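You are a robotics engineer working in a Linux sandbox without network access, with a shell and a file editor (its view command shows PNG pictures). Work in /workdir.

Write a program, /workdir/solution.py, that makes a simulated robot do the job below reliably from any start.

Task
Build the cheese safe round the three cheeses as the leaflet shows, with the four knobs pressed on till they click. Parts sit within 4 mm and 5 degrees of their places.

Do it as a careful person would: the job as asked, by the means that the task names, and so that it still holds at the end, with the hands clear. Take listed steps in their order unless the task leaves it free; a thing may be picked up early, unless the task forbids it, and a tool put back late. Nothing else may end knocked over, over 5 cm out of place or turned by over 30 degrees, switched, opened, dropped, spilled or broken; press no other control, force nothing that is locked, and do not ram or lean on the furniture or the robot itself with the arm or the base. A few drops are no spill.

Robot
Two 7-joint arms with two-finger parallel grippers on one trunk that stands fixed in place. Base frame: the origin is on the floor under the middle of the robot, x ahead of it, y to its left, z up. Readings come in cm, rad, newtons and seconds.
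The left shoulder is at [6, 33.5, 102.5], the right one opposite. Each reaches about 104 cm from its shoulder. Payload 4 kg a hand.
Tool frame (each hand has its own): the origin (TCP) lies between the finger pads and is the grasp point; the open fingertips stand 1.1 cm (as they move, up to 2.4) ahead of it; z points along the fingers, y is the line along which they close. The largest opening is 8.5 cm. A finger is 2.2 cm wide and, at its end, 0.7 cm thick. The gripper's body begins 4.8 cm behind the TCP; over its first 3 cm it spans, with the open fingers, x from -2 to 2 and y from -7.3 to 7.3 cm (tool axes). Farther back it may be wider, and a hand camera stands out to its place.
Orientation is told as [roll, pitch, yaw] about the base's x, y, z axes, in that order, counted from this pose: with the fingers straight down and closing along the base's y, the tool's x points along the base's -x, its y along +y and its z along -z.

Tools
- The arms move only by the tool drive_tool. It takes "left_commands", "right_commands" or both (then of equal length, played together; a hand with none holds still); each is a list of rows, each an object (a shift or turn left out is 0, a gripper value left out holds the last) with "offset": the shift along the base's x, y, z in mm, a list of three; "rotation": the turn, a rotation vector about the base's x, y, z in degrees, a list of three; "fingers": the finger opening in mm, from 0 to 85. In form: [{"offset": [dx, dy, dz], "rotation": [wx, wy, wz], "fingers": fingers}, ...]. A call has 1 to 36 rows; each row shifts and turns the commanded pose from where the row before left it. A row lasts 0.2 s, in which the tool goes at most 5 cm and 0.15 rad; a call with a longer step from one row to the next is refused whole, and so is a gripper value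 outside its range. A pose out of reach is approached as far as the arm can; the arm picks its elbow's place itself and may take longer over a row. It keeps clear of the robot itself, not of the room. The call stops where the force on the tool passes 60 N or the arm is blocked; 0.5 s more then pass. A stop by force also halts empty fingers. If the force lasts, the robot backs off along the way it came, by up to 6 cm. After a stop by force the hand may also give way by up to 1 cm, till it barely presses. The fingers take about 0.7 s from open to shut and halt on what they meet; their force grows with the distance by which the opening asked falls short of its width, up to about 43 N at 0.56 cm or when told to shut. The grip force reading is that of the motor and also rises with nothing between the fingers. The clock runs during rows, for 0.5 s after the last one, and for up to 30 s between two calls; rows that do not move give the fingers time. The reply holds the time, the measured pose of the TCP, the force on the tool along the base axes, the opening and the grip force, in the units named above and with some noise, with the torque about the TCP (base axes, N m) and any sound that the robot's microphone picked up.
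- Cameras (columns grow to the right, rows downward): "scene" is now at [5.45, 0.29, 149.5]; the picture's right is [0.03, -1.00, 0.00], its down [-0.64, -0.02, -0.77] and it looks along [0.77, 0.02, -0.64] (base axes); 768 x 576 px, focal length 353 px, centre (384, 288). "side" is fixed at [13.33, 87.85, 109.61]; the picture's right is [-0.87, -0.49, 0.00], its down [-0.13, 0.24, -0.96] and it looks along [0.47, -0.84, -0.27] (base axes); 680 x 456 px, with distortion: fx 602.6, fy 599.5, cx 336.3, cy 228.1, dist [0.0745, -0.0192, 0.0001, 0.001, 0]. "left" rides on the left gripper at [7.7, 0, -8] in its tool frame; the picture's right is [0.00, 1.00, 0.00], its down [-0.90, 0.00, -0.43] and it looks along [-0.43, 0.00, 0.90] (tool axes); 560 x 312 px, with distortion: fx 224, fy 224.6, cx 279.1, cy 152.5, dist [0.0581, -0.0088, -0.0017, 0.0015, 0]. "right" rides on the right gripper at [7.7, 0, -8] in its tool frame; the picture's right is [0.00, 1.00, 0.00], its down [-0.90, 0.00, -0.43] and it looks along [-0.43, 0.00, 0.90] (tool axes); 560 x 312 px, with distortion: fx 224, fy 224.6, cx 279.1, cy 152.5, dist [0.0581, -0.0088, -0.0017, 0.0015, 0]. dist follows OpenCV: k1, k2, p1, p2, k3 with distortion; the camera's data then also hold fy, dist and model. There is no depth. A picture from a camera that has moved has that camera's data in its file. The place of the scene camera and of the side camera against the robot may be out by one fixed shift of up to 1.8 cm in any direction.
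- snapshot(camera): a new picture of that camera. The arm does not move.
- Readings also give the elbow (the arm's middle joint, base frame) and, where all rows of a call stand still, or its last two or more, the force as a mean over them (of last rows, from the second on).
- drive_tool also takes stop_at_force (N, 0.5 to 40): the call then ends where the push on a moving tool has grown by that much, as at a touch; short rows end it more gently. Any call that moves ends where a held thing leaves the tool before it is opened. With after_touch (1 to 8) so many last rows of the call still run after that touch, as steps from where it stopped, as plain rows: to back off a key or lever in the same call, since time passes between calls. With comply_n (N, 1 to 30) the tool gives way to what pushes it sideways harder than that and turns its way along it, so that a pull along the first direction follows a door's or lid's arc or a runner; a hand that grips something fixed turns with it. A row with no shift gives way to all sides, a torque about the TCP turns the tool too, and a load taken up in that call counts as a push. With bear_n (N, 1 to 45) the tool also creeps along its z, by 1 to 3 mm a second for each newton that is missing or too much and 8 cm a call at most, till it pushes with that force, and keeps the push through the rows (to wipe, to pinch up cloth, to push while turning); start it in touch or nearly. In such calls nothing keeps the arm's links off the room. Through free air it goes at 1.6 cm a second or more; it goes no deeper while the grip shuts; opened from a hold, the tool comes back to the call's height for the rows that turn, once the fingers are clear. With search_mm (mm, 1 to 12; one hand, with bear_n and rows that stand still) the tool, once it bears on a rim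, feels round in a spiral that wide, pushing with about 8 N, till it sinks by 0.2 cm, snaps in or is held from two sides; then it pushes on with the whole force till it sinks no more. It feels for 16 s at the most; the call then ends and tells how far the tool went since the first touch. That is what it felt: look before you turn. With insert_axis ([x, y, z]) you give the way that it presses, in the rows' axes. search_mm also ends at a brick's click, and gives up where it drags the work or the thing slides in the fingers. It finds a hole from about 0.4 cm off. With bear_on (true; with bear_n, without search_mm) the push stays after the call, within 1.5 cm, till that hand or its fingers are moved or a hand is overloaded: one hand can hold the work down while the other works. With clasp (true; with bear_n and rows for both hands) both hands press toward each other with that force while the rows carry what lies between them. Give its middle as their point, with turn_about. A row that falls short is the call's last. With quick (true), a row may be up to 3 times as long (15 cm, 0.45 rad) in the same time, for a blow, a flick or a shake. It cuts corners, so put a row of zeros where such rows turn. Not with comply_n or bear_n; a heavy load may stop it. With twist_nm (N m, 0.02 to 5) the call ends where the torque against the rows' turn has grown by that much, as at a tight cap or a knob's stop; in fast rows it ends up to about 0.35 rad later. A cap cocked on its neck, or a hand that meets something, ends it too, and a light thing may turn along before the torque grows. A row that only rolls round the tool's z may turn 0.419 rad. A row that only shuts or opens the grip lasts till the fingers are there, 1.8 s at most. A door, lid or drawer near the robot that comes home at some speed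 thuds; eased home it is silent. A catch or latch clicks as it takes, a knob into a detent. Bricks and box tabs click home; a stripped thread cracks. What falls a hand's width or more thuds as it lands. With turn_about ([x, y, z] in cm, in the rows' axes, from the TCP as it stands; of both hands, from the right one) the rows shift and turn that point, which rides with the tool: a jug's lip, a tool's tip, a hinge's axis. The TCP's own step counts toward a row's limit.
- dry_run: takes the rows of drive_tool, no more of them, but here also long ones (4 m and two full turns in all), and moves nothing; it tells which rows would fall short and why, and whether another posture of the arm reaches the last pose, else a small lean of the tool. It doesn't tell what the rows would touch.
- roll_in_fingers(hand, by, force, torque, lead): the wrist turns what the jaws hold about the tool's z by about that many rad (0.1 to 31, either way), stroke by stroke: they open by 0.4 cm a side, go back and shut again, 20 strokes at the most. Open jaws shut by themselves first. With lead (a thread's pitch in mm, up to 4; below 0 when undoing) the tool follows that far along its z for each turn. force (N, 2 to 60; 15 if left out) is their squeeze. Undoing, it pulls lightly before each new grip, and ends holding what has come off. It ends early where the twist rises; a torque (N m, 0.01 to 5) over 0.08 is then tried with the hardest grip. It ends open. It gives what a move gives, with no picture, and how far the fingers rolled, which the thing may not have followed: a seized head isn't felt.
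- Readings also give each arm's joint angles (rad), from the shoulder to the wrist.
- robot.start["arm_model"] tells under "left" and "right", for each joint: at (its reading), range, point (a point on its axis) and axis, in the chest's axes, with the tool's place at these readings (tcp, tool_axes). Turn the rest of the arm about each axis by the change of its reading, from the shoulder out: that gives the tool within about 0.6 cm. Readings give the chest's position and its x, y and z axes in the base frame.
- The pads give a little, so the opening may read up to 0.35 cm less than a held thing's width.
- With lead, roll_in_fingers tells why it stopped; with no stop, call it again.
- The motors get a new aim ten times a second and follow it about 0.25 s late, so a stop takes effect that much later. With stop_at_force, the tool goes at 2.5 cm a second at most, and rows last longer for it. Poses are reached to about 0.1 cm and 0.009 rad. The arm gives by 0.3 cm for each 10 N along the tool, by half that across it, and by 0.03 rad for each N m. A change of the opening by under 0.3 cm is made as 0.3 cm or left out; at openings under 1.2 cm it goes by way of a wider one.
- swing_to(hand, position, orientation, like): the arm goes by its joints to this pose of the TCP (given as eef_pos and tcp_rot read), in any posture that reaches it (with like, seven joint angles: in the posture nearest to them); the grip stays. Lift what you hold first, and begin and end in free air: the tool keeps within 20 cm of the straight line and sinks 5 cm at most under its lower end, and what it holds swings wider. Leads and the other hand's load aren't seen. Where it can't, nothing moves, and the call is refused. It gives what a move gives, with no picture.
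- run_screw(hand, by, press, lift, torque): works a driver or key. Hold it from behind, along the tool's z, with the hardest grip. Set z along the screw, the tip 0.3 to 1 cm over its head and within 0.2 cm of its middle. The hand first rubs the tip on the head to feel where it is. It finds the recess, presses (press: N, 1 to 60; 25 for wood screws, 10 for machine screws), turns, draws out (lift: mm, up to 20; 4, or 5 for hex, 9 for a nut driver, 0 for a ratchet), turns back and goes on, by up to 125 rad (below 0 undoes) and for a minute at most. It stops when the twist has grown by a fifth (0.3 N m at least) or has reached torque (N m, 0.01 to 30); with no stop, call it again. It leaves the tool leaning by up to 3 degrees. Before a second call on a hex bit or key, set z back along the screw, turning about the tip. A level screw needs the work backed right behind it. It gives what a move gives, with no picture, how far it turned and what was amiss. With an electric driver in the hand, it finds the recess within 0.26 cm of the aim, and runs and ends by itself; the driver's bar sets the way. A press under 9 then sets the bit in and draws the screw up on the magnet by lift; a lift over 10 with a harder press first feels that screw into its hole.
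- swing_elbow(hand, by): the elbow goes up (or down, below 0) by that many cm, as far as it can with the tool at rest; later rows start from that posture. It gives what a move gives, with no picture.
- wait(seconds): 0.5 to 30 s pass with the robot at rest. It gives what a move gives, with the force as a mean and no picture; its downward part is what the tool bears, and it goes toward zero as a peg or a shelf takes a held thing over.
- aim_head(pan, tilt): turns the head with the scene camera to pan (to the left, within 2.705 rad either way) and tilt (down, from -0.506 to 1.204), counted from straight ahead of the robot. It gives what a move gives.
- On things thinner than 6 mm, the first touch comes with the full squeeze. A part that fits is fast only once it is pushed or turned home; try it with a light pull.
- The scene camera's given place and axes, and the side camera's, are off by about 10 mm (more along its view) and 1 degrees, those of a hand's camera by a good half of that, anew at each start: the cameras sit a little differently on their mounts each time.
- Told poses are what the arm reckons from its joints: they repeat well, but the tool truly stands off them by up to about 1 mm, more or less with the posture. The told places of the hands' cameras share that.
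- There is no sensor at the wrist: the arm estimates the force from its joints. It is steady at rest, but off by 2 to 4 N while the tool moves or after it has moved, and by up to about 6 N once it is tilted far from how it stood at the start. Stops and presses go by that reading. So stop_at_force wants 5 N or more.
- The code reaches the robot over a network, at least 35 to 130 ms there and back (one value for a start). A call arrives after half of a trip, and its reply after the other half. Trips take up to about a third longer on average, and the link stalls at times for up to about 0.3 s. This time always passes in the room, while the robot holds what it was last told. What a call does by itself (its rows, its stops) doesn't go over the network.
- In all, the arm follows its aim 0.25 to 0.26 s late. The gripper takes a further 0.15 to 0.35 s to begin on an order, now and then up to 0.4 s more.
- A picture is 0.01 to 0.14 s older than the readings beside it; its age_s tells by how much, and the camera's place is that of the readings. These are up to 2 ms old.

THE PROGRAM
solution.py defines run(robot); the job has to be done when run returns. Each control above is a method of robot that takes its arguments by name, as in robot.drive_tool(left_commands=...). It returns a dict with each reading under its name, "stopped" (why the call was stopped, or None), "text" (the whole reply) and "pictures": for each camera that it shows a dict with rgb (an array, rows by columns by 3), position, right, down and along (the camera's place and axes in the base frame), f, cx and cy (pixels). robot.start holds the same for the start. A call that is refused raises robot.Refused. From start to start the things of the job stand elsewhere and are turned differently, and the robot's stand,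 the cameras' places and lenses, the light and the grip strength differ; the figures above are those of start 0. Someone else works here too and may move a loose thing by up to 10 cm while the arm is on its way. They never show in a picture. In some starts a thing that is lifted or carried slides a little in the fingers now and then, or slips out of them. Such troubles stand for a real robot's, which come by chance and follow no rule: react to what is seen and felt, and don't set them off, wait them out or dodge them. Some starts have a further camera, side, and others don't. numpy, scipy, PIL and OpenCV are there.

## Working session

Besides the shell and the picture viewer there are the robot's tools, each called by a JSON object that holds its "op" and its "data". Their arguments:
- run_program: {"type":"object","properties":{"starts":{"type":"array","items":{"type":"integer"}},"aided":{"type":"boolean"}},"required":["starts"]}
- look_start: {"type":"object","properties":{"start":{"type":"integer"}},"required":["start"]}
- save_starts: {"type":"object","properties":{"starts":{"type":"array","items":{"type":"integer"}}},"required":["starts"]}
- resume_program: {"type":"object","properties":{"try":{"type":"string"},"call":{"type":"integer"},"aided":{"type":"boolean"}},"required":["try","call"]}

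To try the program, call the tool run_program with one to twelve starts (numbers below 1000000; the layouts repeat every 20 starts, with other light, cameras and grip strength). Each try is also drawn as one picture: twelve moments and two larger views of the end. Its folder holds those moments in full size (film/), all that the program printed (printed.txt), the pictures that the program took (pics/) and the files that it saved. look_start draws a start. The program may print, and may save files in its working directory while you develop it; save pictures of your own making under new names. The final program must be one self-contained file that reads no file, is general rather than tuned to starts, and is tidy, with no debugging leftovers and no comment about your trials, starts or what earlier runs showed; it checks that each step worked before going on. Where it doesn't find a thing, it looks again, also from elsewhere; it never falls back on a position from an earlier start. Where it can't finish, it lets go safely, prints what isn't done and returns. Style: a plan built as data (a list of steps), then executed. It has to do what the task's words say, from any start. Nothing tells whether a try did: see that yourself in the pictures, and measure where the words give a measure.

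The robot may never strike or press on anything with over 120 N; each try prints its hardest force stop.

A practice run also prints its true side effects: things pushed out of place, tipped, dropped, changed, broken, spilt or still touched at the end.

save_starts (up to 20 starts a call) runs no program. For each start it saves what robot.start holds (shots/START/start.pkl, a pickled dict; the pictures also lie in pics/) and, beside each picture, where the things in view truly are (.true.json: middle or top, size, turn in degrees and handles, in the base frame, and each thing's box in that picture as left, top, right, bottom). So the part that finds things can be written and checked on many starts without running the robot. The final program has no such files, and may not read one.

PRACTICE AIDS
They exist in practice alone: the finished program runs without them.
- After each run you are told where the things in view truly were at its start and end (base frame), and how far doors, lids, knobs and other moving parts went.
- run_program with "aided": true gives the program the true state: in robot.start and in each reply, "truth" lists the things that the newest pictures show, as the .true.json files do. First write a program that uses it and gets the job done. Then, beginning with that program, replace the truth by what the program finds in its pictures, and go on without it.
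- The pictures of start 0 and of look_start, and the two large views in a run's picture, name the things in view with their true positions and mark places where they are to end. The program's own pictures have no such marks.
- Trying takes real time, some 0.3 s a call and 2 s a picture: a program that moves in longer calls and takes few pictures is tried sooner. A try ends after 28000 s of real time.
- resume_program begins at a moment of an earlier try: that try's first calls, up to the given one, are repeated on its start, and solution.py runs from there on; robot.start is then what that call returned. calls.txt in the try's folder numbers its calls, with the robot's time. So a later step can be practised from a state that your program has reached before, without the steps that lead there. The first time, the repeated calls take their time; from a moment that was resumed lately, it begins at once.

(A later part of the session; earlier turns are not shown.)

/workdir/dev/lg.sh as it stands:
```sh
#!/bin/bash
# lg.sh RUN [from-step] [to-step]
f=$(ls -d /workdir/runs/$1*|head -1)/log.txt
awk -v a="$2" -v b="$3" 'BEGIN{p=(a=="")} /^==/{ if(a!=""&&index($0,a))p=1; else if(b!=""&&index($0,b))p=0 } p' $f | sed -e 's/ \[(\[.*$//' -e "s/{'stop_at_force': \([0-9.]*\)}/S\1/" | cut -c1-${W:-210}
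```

View /workdir/view/a.png

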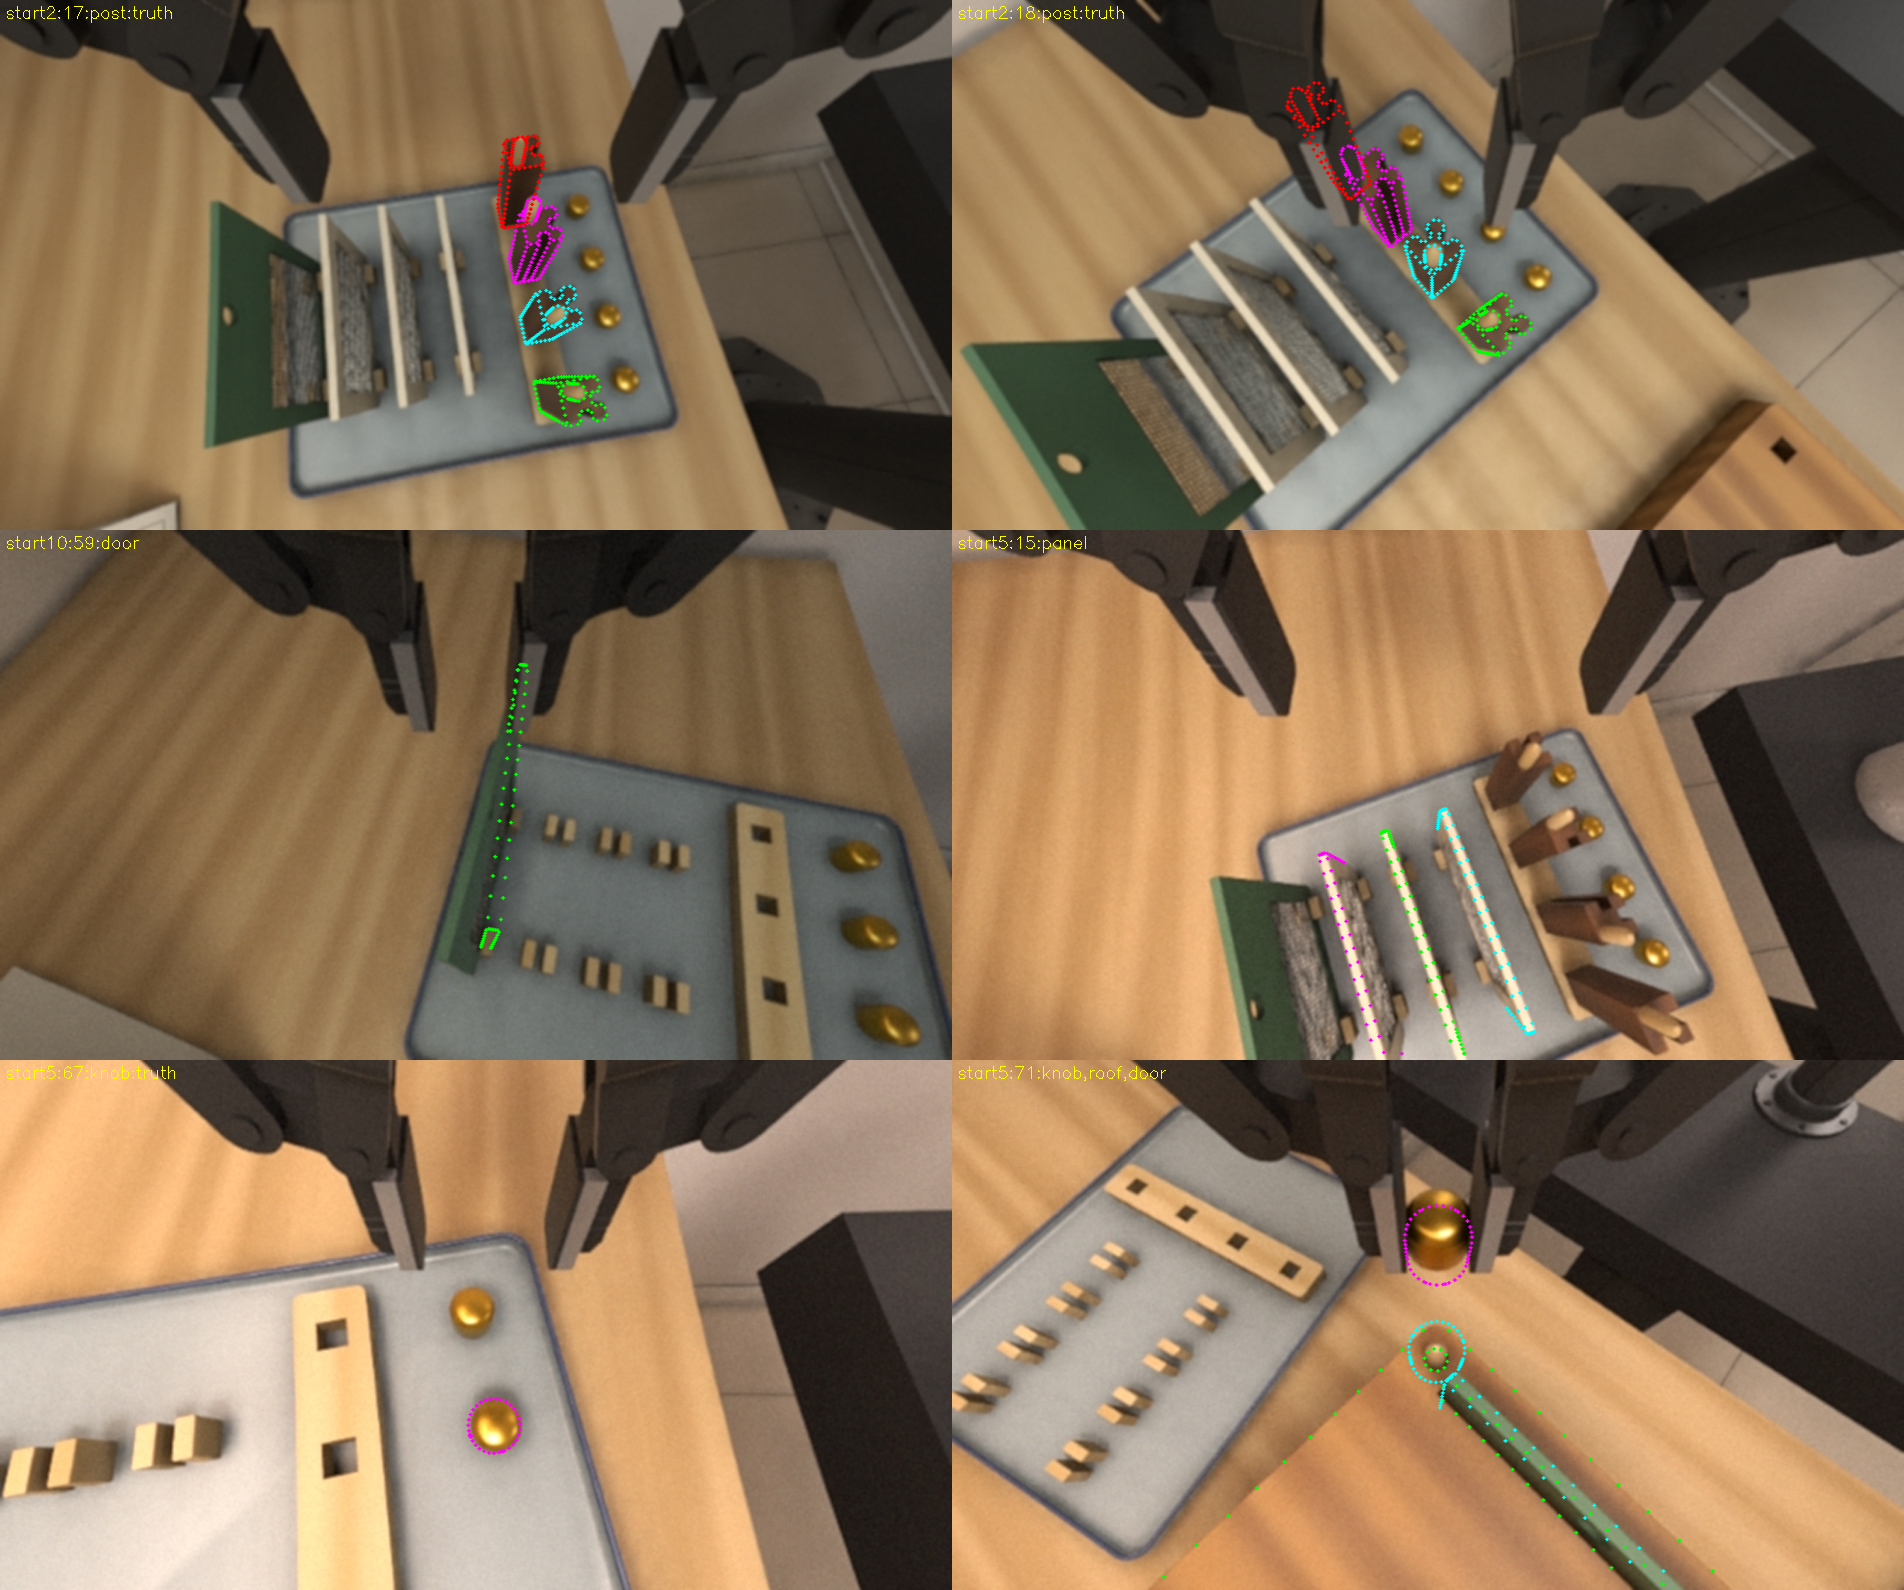

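```bash
cd /workdir; W=190 dev/lg.sh 028_start5 "put in the front left knob" "take the hands" | grep -v "safe"; grep -h "held" runs/028*/log.txt runs/024*/log.txt | grep -v "#" | awk '{m=0; for(i=10;i<=NF;i++) if($i>m)m=$i; if(m<0.62) print FILENAME,$0}' | grep -v "0\.3[0-9] 0\.[23]" | head -20
```

```text
== put in the front left knob  (call 599, 481 s real)
  choose (35.52 -40.01 74.33 y-0.0 t0.0) pick h90 lean 5 pitch 0 -> h86 cost 1.0
  p67 recognise knob ['(35.96 -40.14 74.27 y-0.0 t0.0)0.77'] | 0.77 0.36
    #607 t797 r S12 [35.9, -40.27, 77.17] F [-1.1, -2.1, 0.6] w 3.88 0.1  
    squeeze #611 0.000 -> w 2.04 F 42.8 [35.89, -40.26, 77.17]
  p68 held [-0.05 0.14 0.19 | 0.0 -0.0 -0.0] 0.72 0.64 0.41 0.45
    #624 t818 r S7 [41.24, 7.29, 91.31] F [-1.0, -1.2, 0.0] w 2.04 43.0  
    #625 t820 r S8 [41.23, 7.24, 90.69] F [-1.3, -1.0, 2.5] w 2.04 42.4  
  p69 inspect [-0.05 -0.18 -0.28 | -0.2 0.1 0.0] 0.68
== click the front left knob home  (call 631, 503 s real)
    #639 t837 r  [41.34, 7.55, 92.35] F [-2.0, -2.7, 9.7] w 0.0 33.0  
    #640 t838 r  [41.3, 7.55, 92.22] F [-2.3, -2.6, 12.8] w 0.0 32.9  {'heard': 'snap'}
== put in the front right knob  (call 643, 514 s real)
  choose (34.64 -34.87 74.38 y-0.0 t0.0) pick h-135 lean 5 pitch 0 -> h41 cost 1.4
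  p70 recognise knob ['(34.77 -35.14 74.36 y-0.0 t0.0)0.48'] | 0.48 0.31
    #651 t852 r S12 [34.83, -35.02, 77.22] F [-1.1, -1.8, 1.0] w 3.88 0.0  
    squeeze #655 0.000 -> w 2.08 F 42.8 [34.82, -35.02, 77.23]
  p71 held [0.03 -0.08 -0.22 | 0.0 0.0 -0.0] 0.36 0.38 0.38 0.35
    #666 t873 r S7 [40.1, -8.2, 91.59] F [-0.9, -1.0, 0.4] w 2.08 43.3  
    #667 t874 r S8 [40.07, -8.14, 90.9] F [-0.8, -1.3, 0.9] w 2.08 43.2  
  p72 inspect [-0.00 0.07 0.04 | -0.3 -0.0 0.0] 0.80
== click the front right knob home  (call 673, 539 s real)
    #681 t889 r  [40.15, -7.97, 92.35] F [-2.9, -2.0, 8.0] w 0.0 33.4  
    #682 t890 r  [40.14, -8.0, 92.33] F [-2.5, -1.8, 12.8] w 0.0 32.9  
    #683 t891 r  [40.14, -8.0, 92.25] F [-3.3, -3.1, 17.4] w 0.0 32.7  {'heard': 'snap'}
```

```bash
cd /workdir && wc -l dev/src/*.py dev/hooks.py
```

```text
   93 dev/src/a_geometry.py
  131 dev/src/b_shapes.py
  174 dev/src/c_parts.py
  283 dev/src/d_vision.py
  229 dev/src/e_arm.py
  505 dev/src/f_job.py
   87 dev/hooks.py
 1502 total
```

```bash
cd /workdir && cat dev/src/a_geometry.py dev/src/b_shapes.py dev/src/c_parts.py
```

```text
"""Builds the cheese safe round the three cheeses, as its leaflet shows.

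Lengths are in cm and angles in degrees. A pose is a 4 x 4 matrix in the base frame.
"""
import itertools
from contextlib import contextmanager
from dataclasses import dataclass
from functools import cache, cached_property

import cv2
import numpy as np
from scipy.spatial import ConvexHull
from scipy.spatial.transform import Rotation


# ---------------------------------------------------------------- poses

def shift(x=0.0, y=0.0, z=0.0):
    pose = np.eye(4)
    pose[:3, 3] = x, y, z
    return pose


def turn(x=0.0, y=0.0, z=0.0):
    """The pose that turns by this rotation vector."""
    pose = np.eye(4)
    pose[:3, :3] = cv2.Rodrigues(np.radians([x, y, z]))[0]
    return pose


def nudge(six):
    return shift(*six[:3]) @ turn(*six[3:])


def inverse(pose):
    return np.linalg.inv(pose)


def apply(pose, points):
    return np.asarray(points, float) @ pose[:3, :3].T + pose[:3, 3]


def rotation_vector(pose):
    return Rotation.from_matrix(pose[:3, :3]).as_rotvec(degrees=True)


def yaw_of(pose):
    """The direction of a pose's x, read from its y so that a lean about y leaves it alone."""
    return np.degrees(np.arctan2(-pose[0, 1], pose[1, 1]))


def tilt_of(pose):
    return np.degrees(np.arccos(np.clip(abs(pose[2, 2]), 0, 1)))


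def level(pose):
    return shift(*pose[:3, 3]) @ turn(z=yaw_of(pose))


def wrap(angle, period=360):
    return (angle + period / 2) % period - period / 2


def apart(a, b):
    """The level distance between two poses."""
    return np.linalg.norm(a[:2, 3] - b[:2, 3])


def unit(vectors):
    return vectors / (np.linalg.norm(vectors, axis=-1, keepdims=True) + 1e-9)


def solve(residuals, spread, start=None, rounds=4):
    """Robust least squares, each unknown held to zero by its prior spread.

    The residuals are in units of their own error. Returns the unknowns and the spread left in them.
    """
    spread = np.asarray(spread, float)
    free = np.flatnonzero(spread)
    x = np.zeros(len(spread)) if start is None else start.copy()
    now = residuals(x)
    slopes = np.stack([(residuals(x + np.eye(len(x))[k] * 0.01) - now) / 0.01 for k in free], 1)
    prior = np.diag(spread[free] ** -2.0)
    for k in range(rounds):
        scale = max(1.0, 1.5 * np.median(abs(now))) if k == 0 else 1.0
        weighted = slopes.T / (1 + (now / scale) ** 2)
        normal = weighted @ slopes + prior
        x[free] -= np.linalg.solve(normal, weighted @ now + prior @ x[free])
        now = residuals(x)
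    left = np.zeros(len(x))
    left[free] = np.sqrt(np.diag(np.linalg.inv(normal)))
    return x, left


# ---------------------------------------------------------------- what the parts look like

def oblong(x, y, centre=(0, 0)):
    return np.array([(x, y), (-x, y), (-x, -y), (x, -y)]) / 2 + centre


def circle(radius, centre=(0, 0), count=24):
    angles = np.linspace(0, 2 * np.pi, count, endpoint=False)
    return radius * np.c_[np.cos(angles), np.sin(angles)] + centre


def rounded(side, radius):
    arcs = circle(radius, count=16)
    return np.array([corner + arcs[(4 * k + n) % 16]
                     for k, corner in enumerate(oblong(side - 2 * radius, side - 2 * radius))
                     for n in range(5)])


def at_height(outline, z):
    return np.c_[outline, np.full(len(outline), z)]


def along(path, step):
    """Evenly spaced points on a path, off its corners, and the path's direction at each."""
    legs = np.diff(path, axis=0)
    ends = np.r_[0, np.cumsum(np.linalg.norm(legs, axis=1))]
    count = max(1, round(ends[-1] / step))
    places = (np.arange(count) + 0.5) * ends[-1] / count
    leg = np.searchsorted(ends, places) - 1
    return path[leg] + unit(legs[leg]) * (places - ends[leg])[:, None], unit(legs[leg])


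class Shape:
    """Convex bodies that hide what lies behind them, with the edges and colours that they show."""

    def __init__(self, step=0.5):
        self.step, self.height = step, 0.0
        self.faces, self.clouds, self.lines, self.patches, self.telltales = [], [], [], [], []

    def body(self, corners):
        self.height = max(self.height, corners[:, 2].max())
        self.faces.append(np.unique(ConvexHull(corners).equations.round(5), axis=0))
        return self

    def block(self, outline, bottom, top):
        return self.body(np.r_[at_height(outline, bottom), at_height(outline, top)])

    def line(self, a, b, step=None):
        self.lines.append(along(np.array([a, b], float), step or self.step))
        return self

    def polygon(self, corners, step=None):
        for a, b in zip(corners, np.roll(corners, -1, 0)):
            self.line(a, b, step)
        return self

    def curve(self, path, step=None):
        self.lines.append(along(np.r_[path, path[:1]], step or self.step))
        return self

    def uprights(self, outline, bottom, top, step=None):
        for x, y in outline:
            self.line((x, y, bottom), (x, y, top), step)
        return self

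    def prism(self, outline, bottom, top):
        self.block(outline, bottom, top).uprights(outline, bottom, top)
        return self.polygon(at_height(outline, top)).polygon(at_height(outline, bottom))

    def turned(self, profile, centre=(0, 0), step=None):
        """A round body from its (radius, height) rings; its edge is its outline as seen."""
        rings = lambda count: np.concatenate([at_height(circle(r, centre, count), z) for r, z in profile])
        self.clouds.append((rings(36), step or self.step))
        return self.body(rings(12))

    def patch(self, colour, points, present=True):
        """Points where a colour shows, or where it must have ended."""
        self.patches.append((colour, np.asarray(points, float), present))
        return self

    def telltale(self, colour, points, present=True):
        """A patch that shows from some sides only, and tells which way round the shape is."""
        self.telltales.append((colour, np.asarray(points, float), present))
        return self

    def edges(self, eye):
        """Points on the edges, and their directions, for an eye in the shape's own frame."""
        lines = list(self.lines)
        for cloud, step in self.clouds:
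            ahead = unit(cloud.mean(0) - eye)
            sideways = np.linalg.svd(ahead[None])[2][1:]
            flat = (cloud - eye) @ sideways.T / ((cloud - eye) @ ahead)[:, None]
            ring = cv2.convexHull(flat.astype(np.float32), returnPoints=False)[:, 0]
            lines.append(along(cloud[np.r_[ring, ring[0]]], step))
        return tuple(np.concatenate(column) for column in zip(*lines))

    def hides(self, eye, points, margin):
        """Which points the bodies, grown by the margin, hide from the eye."""
        hidden = np.zeros(len(points), bool)
        for faces in self.faces:
            height = faces[:, :3] @ eye + faces[:, 3] - margin
            rate = (points - eye) @ faces[:, :3].T
            crossing = -height / np.where(abs(rate) < 1e-9, 1e-9, rate)
            enters = np.where(rate < 0, crossing, 0).max(1)
            leaves = np.where(rate >= 0, crossing, 1).min(1)
            hidden |= enters < np.minimum(leaves, 1)
        return hidden

    def holds(self, points, margin):
        """Whether any of the points lies within the margin of a body."""
        return any(((points @ faces[:, :3].T + faces[:, 3]).max(1) < margin).any() for faces in self.faces)


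class Assembly:
    """Shapes fixed to each other. The last flat one among them lends its colours to a search."""

    def __init__(self, members):
        self.members = members
        shape, pose = max(members, key=lambda member: ("oak" in (p[0] for p in member[0].patches), member[1][2, 3]))
        self.patches = [(colour, apply(pose, points), present) for colour, points, present in shape.patches]

    def edges(self, eye):
        found = [(shape.edges(apply(inverse(pose), eye)), pose) for shape, pose in self.members]
        return (np.concatenate([apply(pose, points) for (points, _), pose in found]),
                np.concatenate([directions @ pose[:3, :3].T for (_, directions), pose in found]))

    def hides(self, eye, points, margin):
        return np.any([shape.hides(apply(inverse(pose), eye), apply(inverse(pose), points), margin)
                       for shape, pose in self.members], 0)


# A part's frame has its origin under its middle and z up. In the safe, x points to the back
# and y to the left, as the robot sees it.

TABLE = 74.0
TRAY = TABLE + 0.4
FLOOR_HEIGHT = 2.6
SOCKETS = oblong(14.4, 14.4)
TENON, POST_TOP, PIN_TIP = 1.7, 11.7, 14.1
PIN = (0.6, 0.6)
ROOF_HOLES = oblong(15.6, 15.6)
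ROOF_THICKNESS = 1.2


def floor_shape():
    outline = rounded(19.0, 0.9)
    shape = Shape(1.5).block(outline, 0, FLOOR_HEIGHT).curve(at_height(outline, FLOOR_HEIGHT))
    for centre in SOCKETS:
        shape.polygon(at_height(oblong(1.26, 1.26, centre), FLOOR_HEIGHT), 0.35)
    shape.patch("dark", at_height(SOCKETS, FLOOR_HEIGHT))
    return shape.patch("oak", at_height(np.r_[circle(7.5, count=4), circle(3.5, count=4)], FLOOR_HEIGHT))


def post_shape():
    """The pin stands toward +x and +y, the grooves face -x and -y."""
    h, g, d = 1.1, 0.34, 0.5
    outline = np.array([(h, h), (-h, h), (-h, g), (-d, g), (-d, -g), (-h, -g), (-h, -h),
                        (-g, -h), (-g, -d), (g, -d), (g, -h), (h, -h)])
    body = oblong(2 * h, 2 * h)
    shape = Shape(0.4).block(body, TENON, POST_TOP).polygon(at_height(outline, POST_TOP))
    shape.uprights([c for c in outline if abs(c).max() == h], TENON, POST_TOP, 0.9)
    shape.polygon(at_height(body, TENON))
    shape.turned([(0.4, POST_TOP), (0.4, PIN_TIP - 0.4), (0.22, PIN_TIP)], PIN, 0.3)
    shape.patch("walnut", [(0, 0, z) for z in (6, 7.5, 9, 10.5)])
    return shape.patch("beech", [(*PIN, PIN_TIP - 0.9)])


def pane_shape(height, colour, depth):
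    outline = oblong(0.48, 13.24)
    shape = Shape(0.8).block(outline, 0, height).uprights(outline, height - 6, height)
    shape.polygon(at_height(outline, height))
    for y in (-6.62, 6.62):
        shape.line((-0.2, y, height), (0.2, y, height), 0.08)
    shape.patch(colour, [(0, y, height - depth) for y in (-6, -3, 0, 3, 6)])
    return shape.patch(colour, [(0, y, height) for y in (-7.6, 7.6)], present=False)


def dome(radius, height, fillet):
    return [(radius - fillet * (1 - np.cos(a)), height - fillet * (1 - np.sin(a)))
            for a in np.linspace(0, np.pi / 2, 5)]


def knob_shape():
    shape = Shape(0.22).turned([(0.9, 0), (1.02, 0.25)] + dome(1.05, 2.0, 0.55))
    return shape.patch("brass", at_height(circle(0.5, count=5), 1.0))


def roof_shape():
    outline = rounded(18.2, 0.8)
    shape = Shape(1.2).block(outline, 0, ROOF_THICKNESS).curve(at_height(outline, ROOF_THICKNESS))
    for centre in ROOF_HOLES:
        shape.curve(at_height(circle(0.48, centre), ROOF_THICKNESS), 0.3)
    shape.polygon(at_height(oblong(0.83, 13.6, (-7.2, 0)), ROOF_THICKNESS), 0.7)
    shape.turned([(1.2, 2.1), (1.49, 2.4)] + dome(1.49, 4.2, 0.45), step=0.5)
    shape.patch("oak", at_height(oblong(9, 11), ROOF_THICKNESS))
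    return shape.patch("walnut", [(0, 0, 3)])


def camembert_shape():
    shape = Shape(0.4).turned([(2.62, 0), (2.69, 0.1)] + dome(2.69, 2.57, 0.2))
    shape.patch("white", at_height(circle(1.7, count=6), 2.5))
    return shape.patch("white", at_height(circle(3.8, count=8), 2.5), present=False)


def wedge_shape():
    """The tip points to -x."""
    outline = np.array([(-2.59, 0.21), (-2.59, -0.21)] +
                       [(2.59 - 0.23 * s * s, 1.78 * s) for s in np.linspace(-1, 1, 5)])
    shape = Shape(0.35).block(outline, 0, 3.2).uprights(outline[[0, 1, 2, -1]], 0, 3.2, 0.6)
    shape.polygon(at_height(outline, 3.2)).polygon(at_height(outline, 0), 0.6)
    shape.patch("cream", [(-1.3, 0, 3.2), (-0.3, 0, 3.2), (0.7, 0, 3.2), (1.7, 0.7, 3.2), (1.7, -0.7, 3.2)])
    return shape.patch("cream", at_height(circle(3.8, count=8), 3.2), present=False)


def gouda_shape():
    """The waxed end points to +x."""
    outline = oblong(4.6, 2.8)
    shape = Shape(0.35).block(outline, 0, 2.6).uprights(outline, 0, 2.6, 0.6)
    shape.polygon(at_height(outline, 2.6)).polygon(at_height(outline, 0), 0.6)
    for end in (2.3, -2.3):
        shape.telltale("wax", [(end, y, z) for y in (-0.6, 0.6) for z in (1.0, 1.4)], present=end > 0)
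    return shape.patch("yellow", at_height(oblong(3, 1.4), 2.6))


def pad_reach(opening):
    """How far the fingertips stand ahead of the TCP."""
    return np.sqrt(5.7 ** 2 - (opening / 2 - 0.5) ** 2) - 3.35


def finger_shape(opening):
    """The fingers and their links in the tool's frame, as far as the hand's camera sees them."""
    shape, tip, inner = Shape(), pad_reach(opening), opening / 2
    for side in (1, -1):
        shape.block(oblong(2.2, 1.4, (0, side * (inner + 0.85))), tip - 3.8, tip)
        shape.block(oblong(3.9, 4.6, (0, side * (inner + 2.3))), -9, tip - 3.6)
    return shape


@cache
def hand_points(opening):
    """Points all over the hand, in the tool's frame."""
    tip, inner = pad_reach(opening), opening / 2
    knuckle = np.array([inner + 2.55, tip - 5.1])
    links = [((inner + 0.35, tip - 0.3), (inner + 0.7, tip - 0.9), 0.35, 1.1),
             ((inner + 0.7, tip - 0.9), (inner + 0.7, tip - 3.7), 0.7, 1.1),
             ((inner + 0.8, tip - 3.9), knuckle, 0.6, 1.4),
             (knuckle, (5.5 + 0.08 * opening, -6.4 - 0.27 * opening), 0.6, 1.4),
             ((inner + 0.75, tip - 4.45), (1.3, -7.7), 0.6, 2.0)]
    half = [(x, y, z) for a, b, radius, depth in links for centre in np.linspace(a, b, 6)
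            for y, z in circle(radius, centre, 8) for x in np.linspace(-depth, depth, int(depth / 0.3) + 2)]
    for box in (((-5.5, 0, -12), (4, 4.5, -8)), ((6.3, 0, -11.7), (10, 1.3, -8))):
        half += itertools.product(*(np.linspace(a, b, int((b - a) / 0.9) + 2) for a, b in zip(*box)))
    return np.r_[half, np.array(half) * (1, -1, 1)]


@dataclass(frozen=True)
class Kind:
    """A kind of part, and how it is handled."""
    name: str
    shape: Shape
    hand: str
    count: int
    period: float           # the turn after which it looks the same; 0 if it is round
    yaw_step: float         # of the search
    hold: float = 0.0       # the height at which the pads take it
    bite: float = 0.0       # how far the fingertips reach below that
    width: float = 0.0      # between the pads
    headings: tuple = ()    # where on it the hand's camera may stand
    ways: tuple = (0,)      # the turns in which it may be seated
    play: float = 1.8       # how much wider the fingers open round it
    soft: bool = False      # whether a firm grip would dent it
    stands: float = 0.0     # how far it rises till it is free of what it stands in
    entry: float = 0.0      # the height over its seat at which it meets the safe
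    glance: tuple = (0, 0, 7)   # from there: toward the camera, sideways and up, for the last look
    wobble: float = 0.0     # how far it may lean where it stands

    def grip(self, heading, lean):
        """The tool in the part's frame. A leaning hand takes it higher, to keep its tips off the ground."""
        height = self.hold + min(np.sin(np.radians(lean)), self.bite - 0.2)
        return hand_pose((0, 0, height), heading, lean) @ shift(z=self.bite - pad_reach(self.width))


def every(step):
    return tuple(range(0, 360, step))


FLOOR = Kind("floor", floor_shape(), "right", 1, 90, 4)
POST = Kind("post", post_shape(), "right", 4, 360, 15, hold=10.0, bite=1.5, width=2.2, headings=every(90),
            stands=2.2, entry=TENON, glance=(-1.5, 0, 2.5), wobble=2)
PANEL = Kind("panel", pane_shape(9.8, "ivory", 0.05), "right", 3, 180, 3, hold=9.2, bite=0.7, width=0.48,
             headings=(90, 270), ways=(0, 180), play=1.2, stands=2.5, entry=10.0, glance=(0, 3.5, 3), wobble=2)
DOOR = Kind("door", pane_shape(13.4, "green", 0.8), "right", 1, 180, 3, hold=12.7, bite=0.8, width=0.48,
            headings=(90, 270), stands=2.5, entry=11.2, glance=(0, 3.5, 2), wobble=4)
KNOB = Kind("knob", knob_shape(), "right", 4, 0, 360, hold=1.1, bite=0.7, width=2.04, headings=every(45),
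            ways=every(30), entry=1.2, glance=(-2.5, 0, 1.5))
ROOF = Kind("roof", roof_shape(), "left", 1, 360, 4, hold=3.1, bite=1.1, width=2.98, headings=every(90),
            entry=2.4, glance=(0, 15, 1.5))
CAMEMBERT = Kind("camembert", camembert_shape(), "left", 1, 0, 360, hold=1.7, bite=0.8, width=5.3,
                 headings=every(45), ways=every(30), soft=True)
WEDGE = Kind("wedge", wedge_shape(), "left", 1, 360, 10, hold=1.9, bite=1.0, width=5.2, headings=(90, 270),
             soft=True)
GOUDA = Kind("gouda", gouda_shape(), "left", 1, 360, 10, hold=1.7, bite=0.8, width=2.8, headings=(0, 180),
             soft=True)
PARTS = (POST, KNOB, DOOR, PANEL, ROOF, GOUDA, CAMEMBERT, WEDGE)
```

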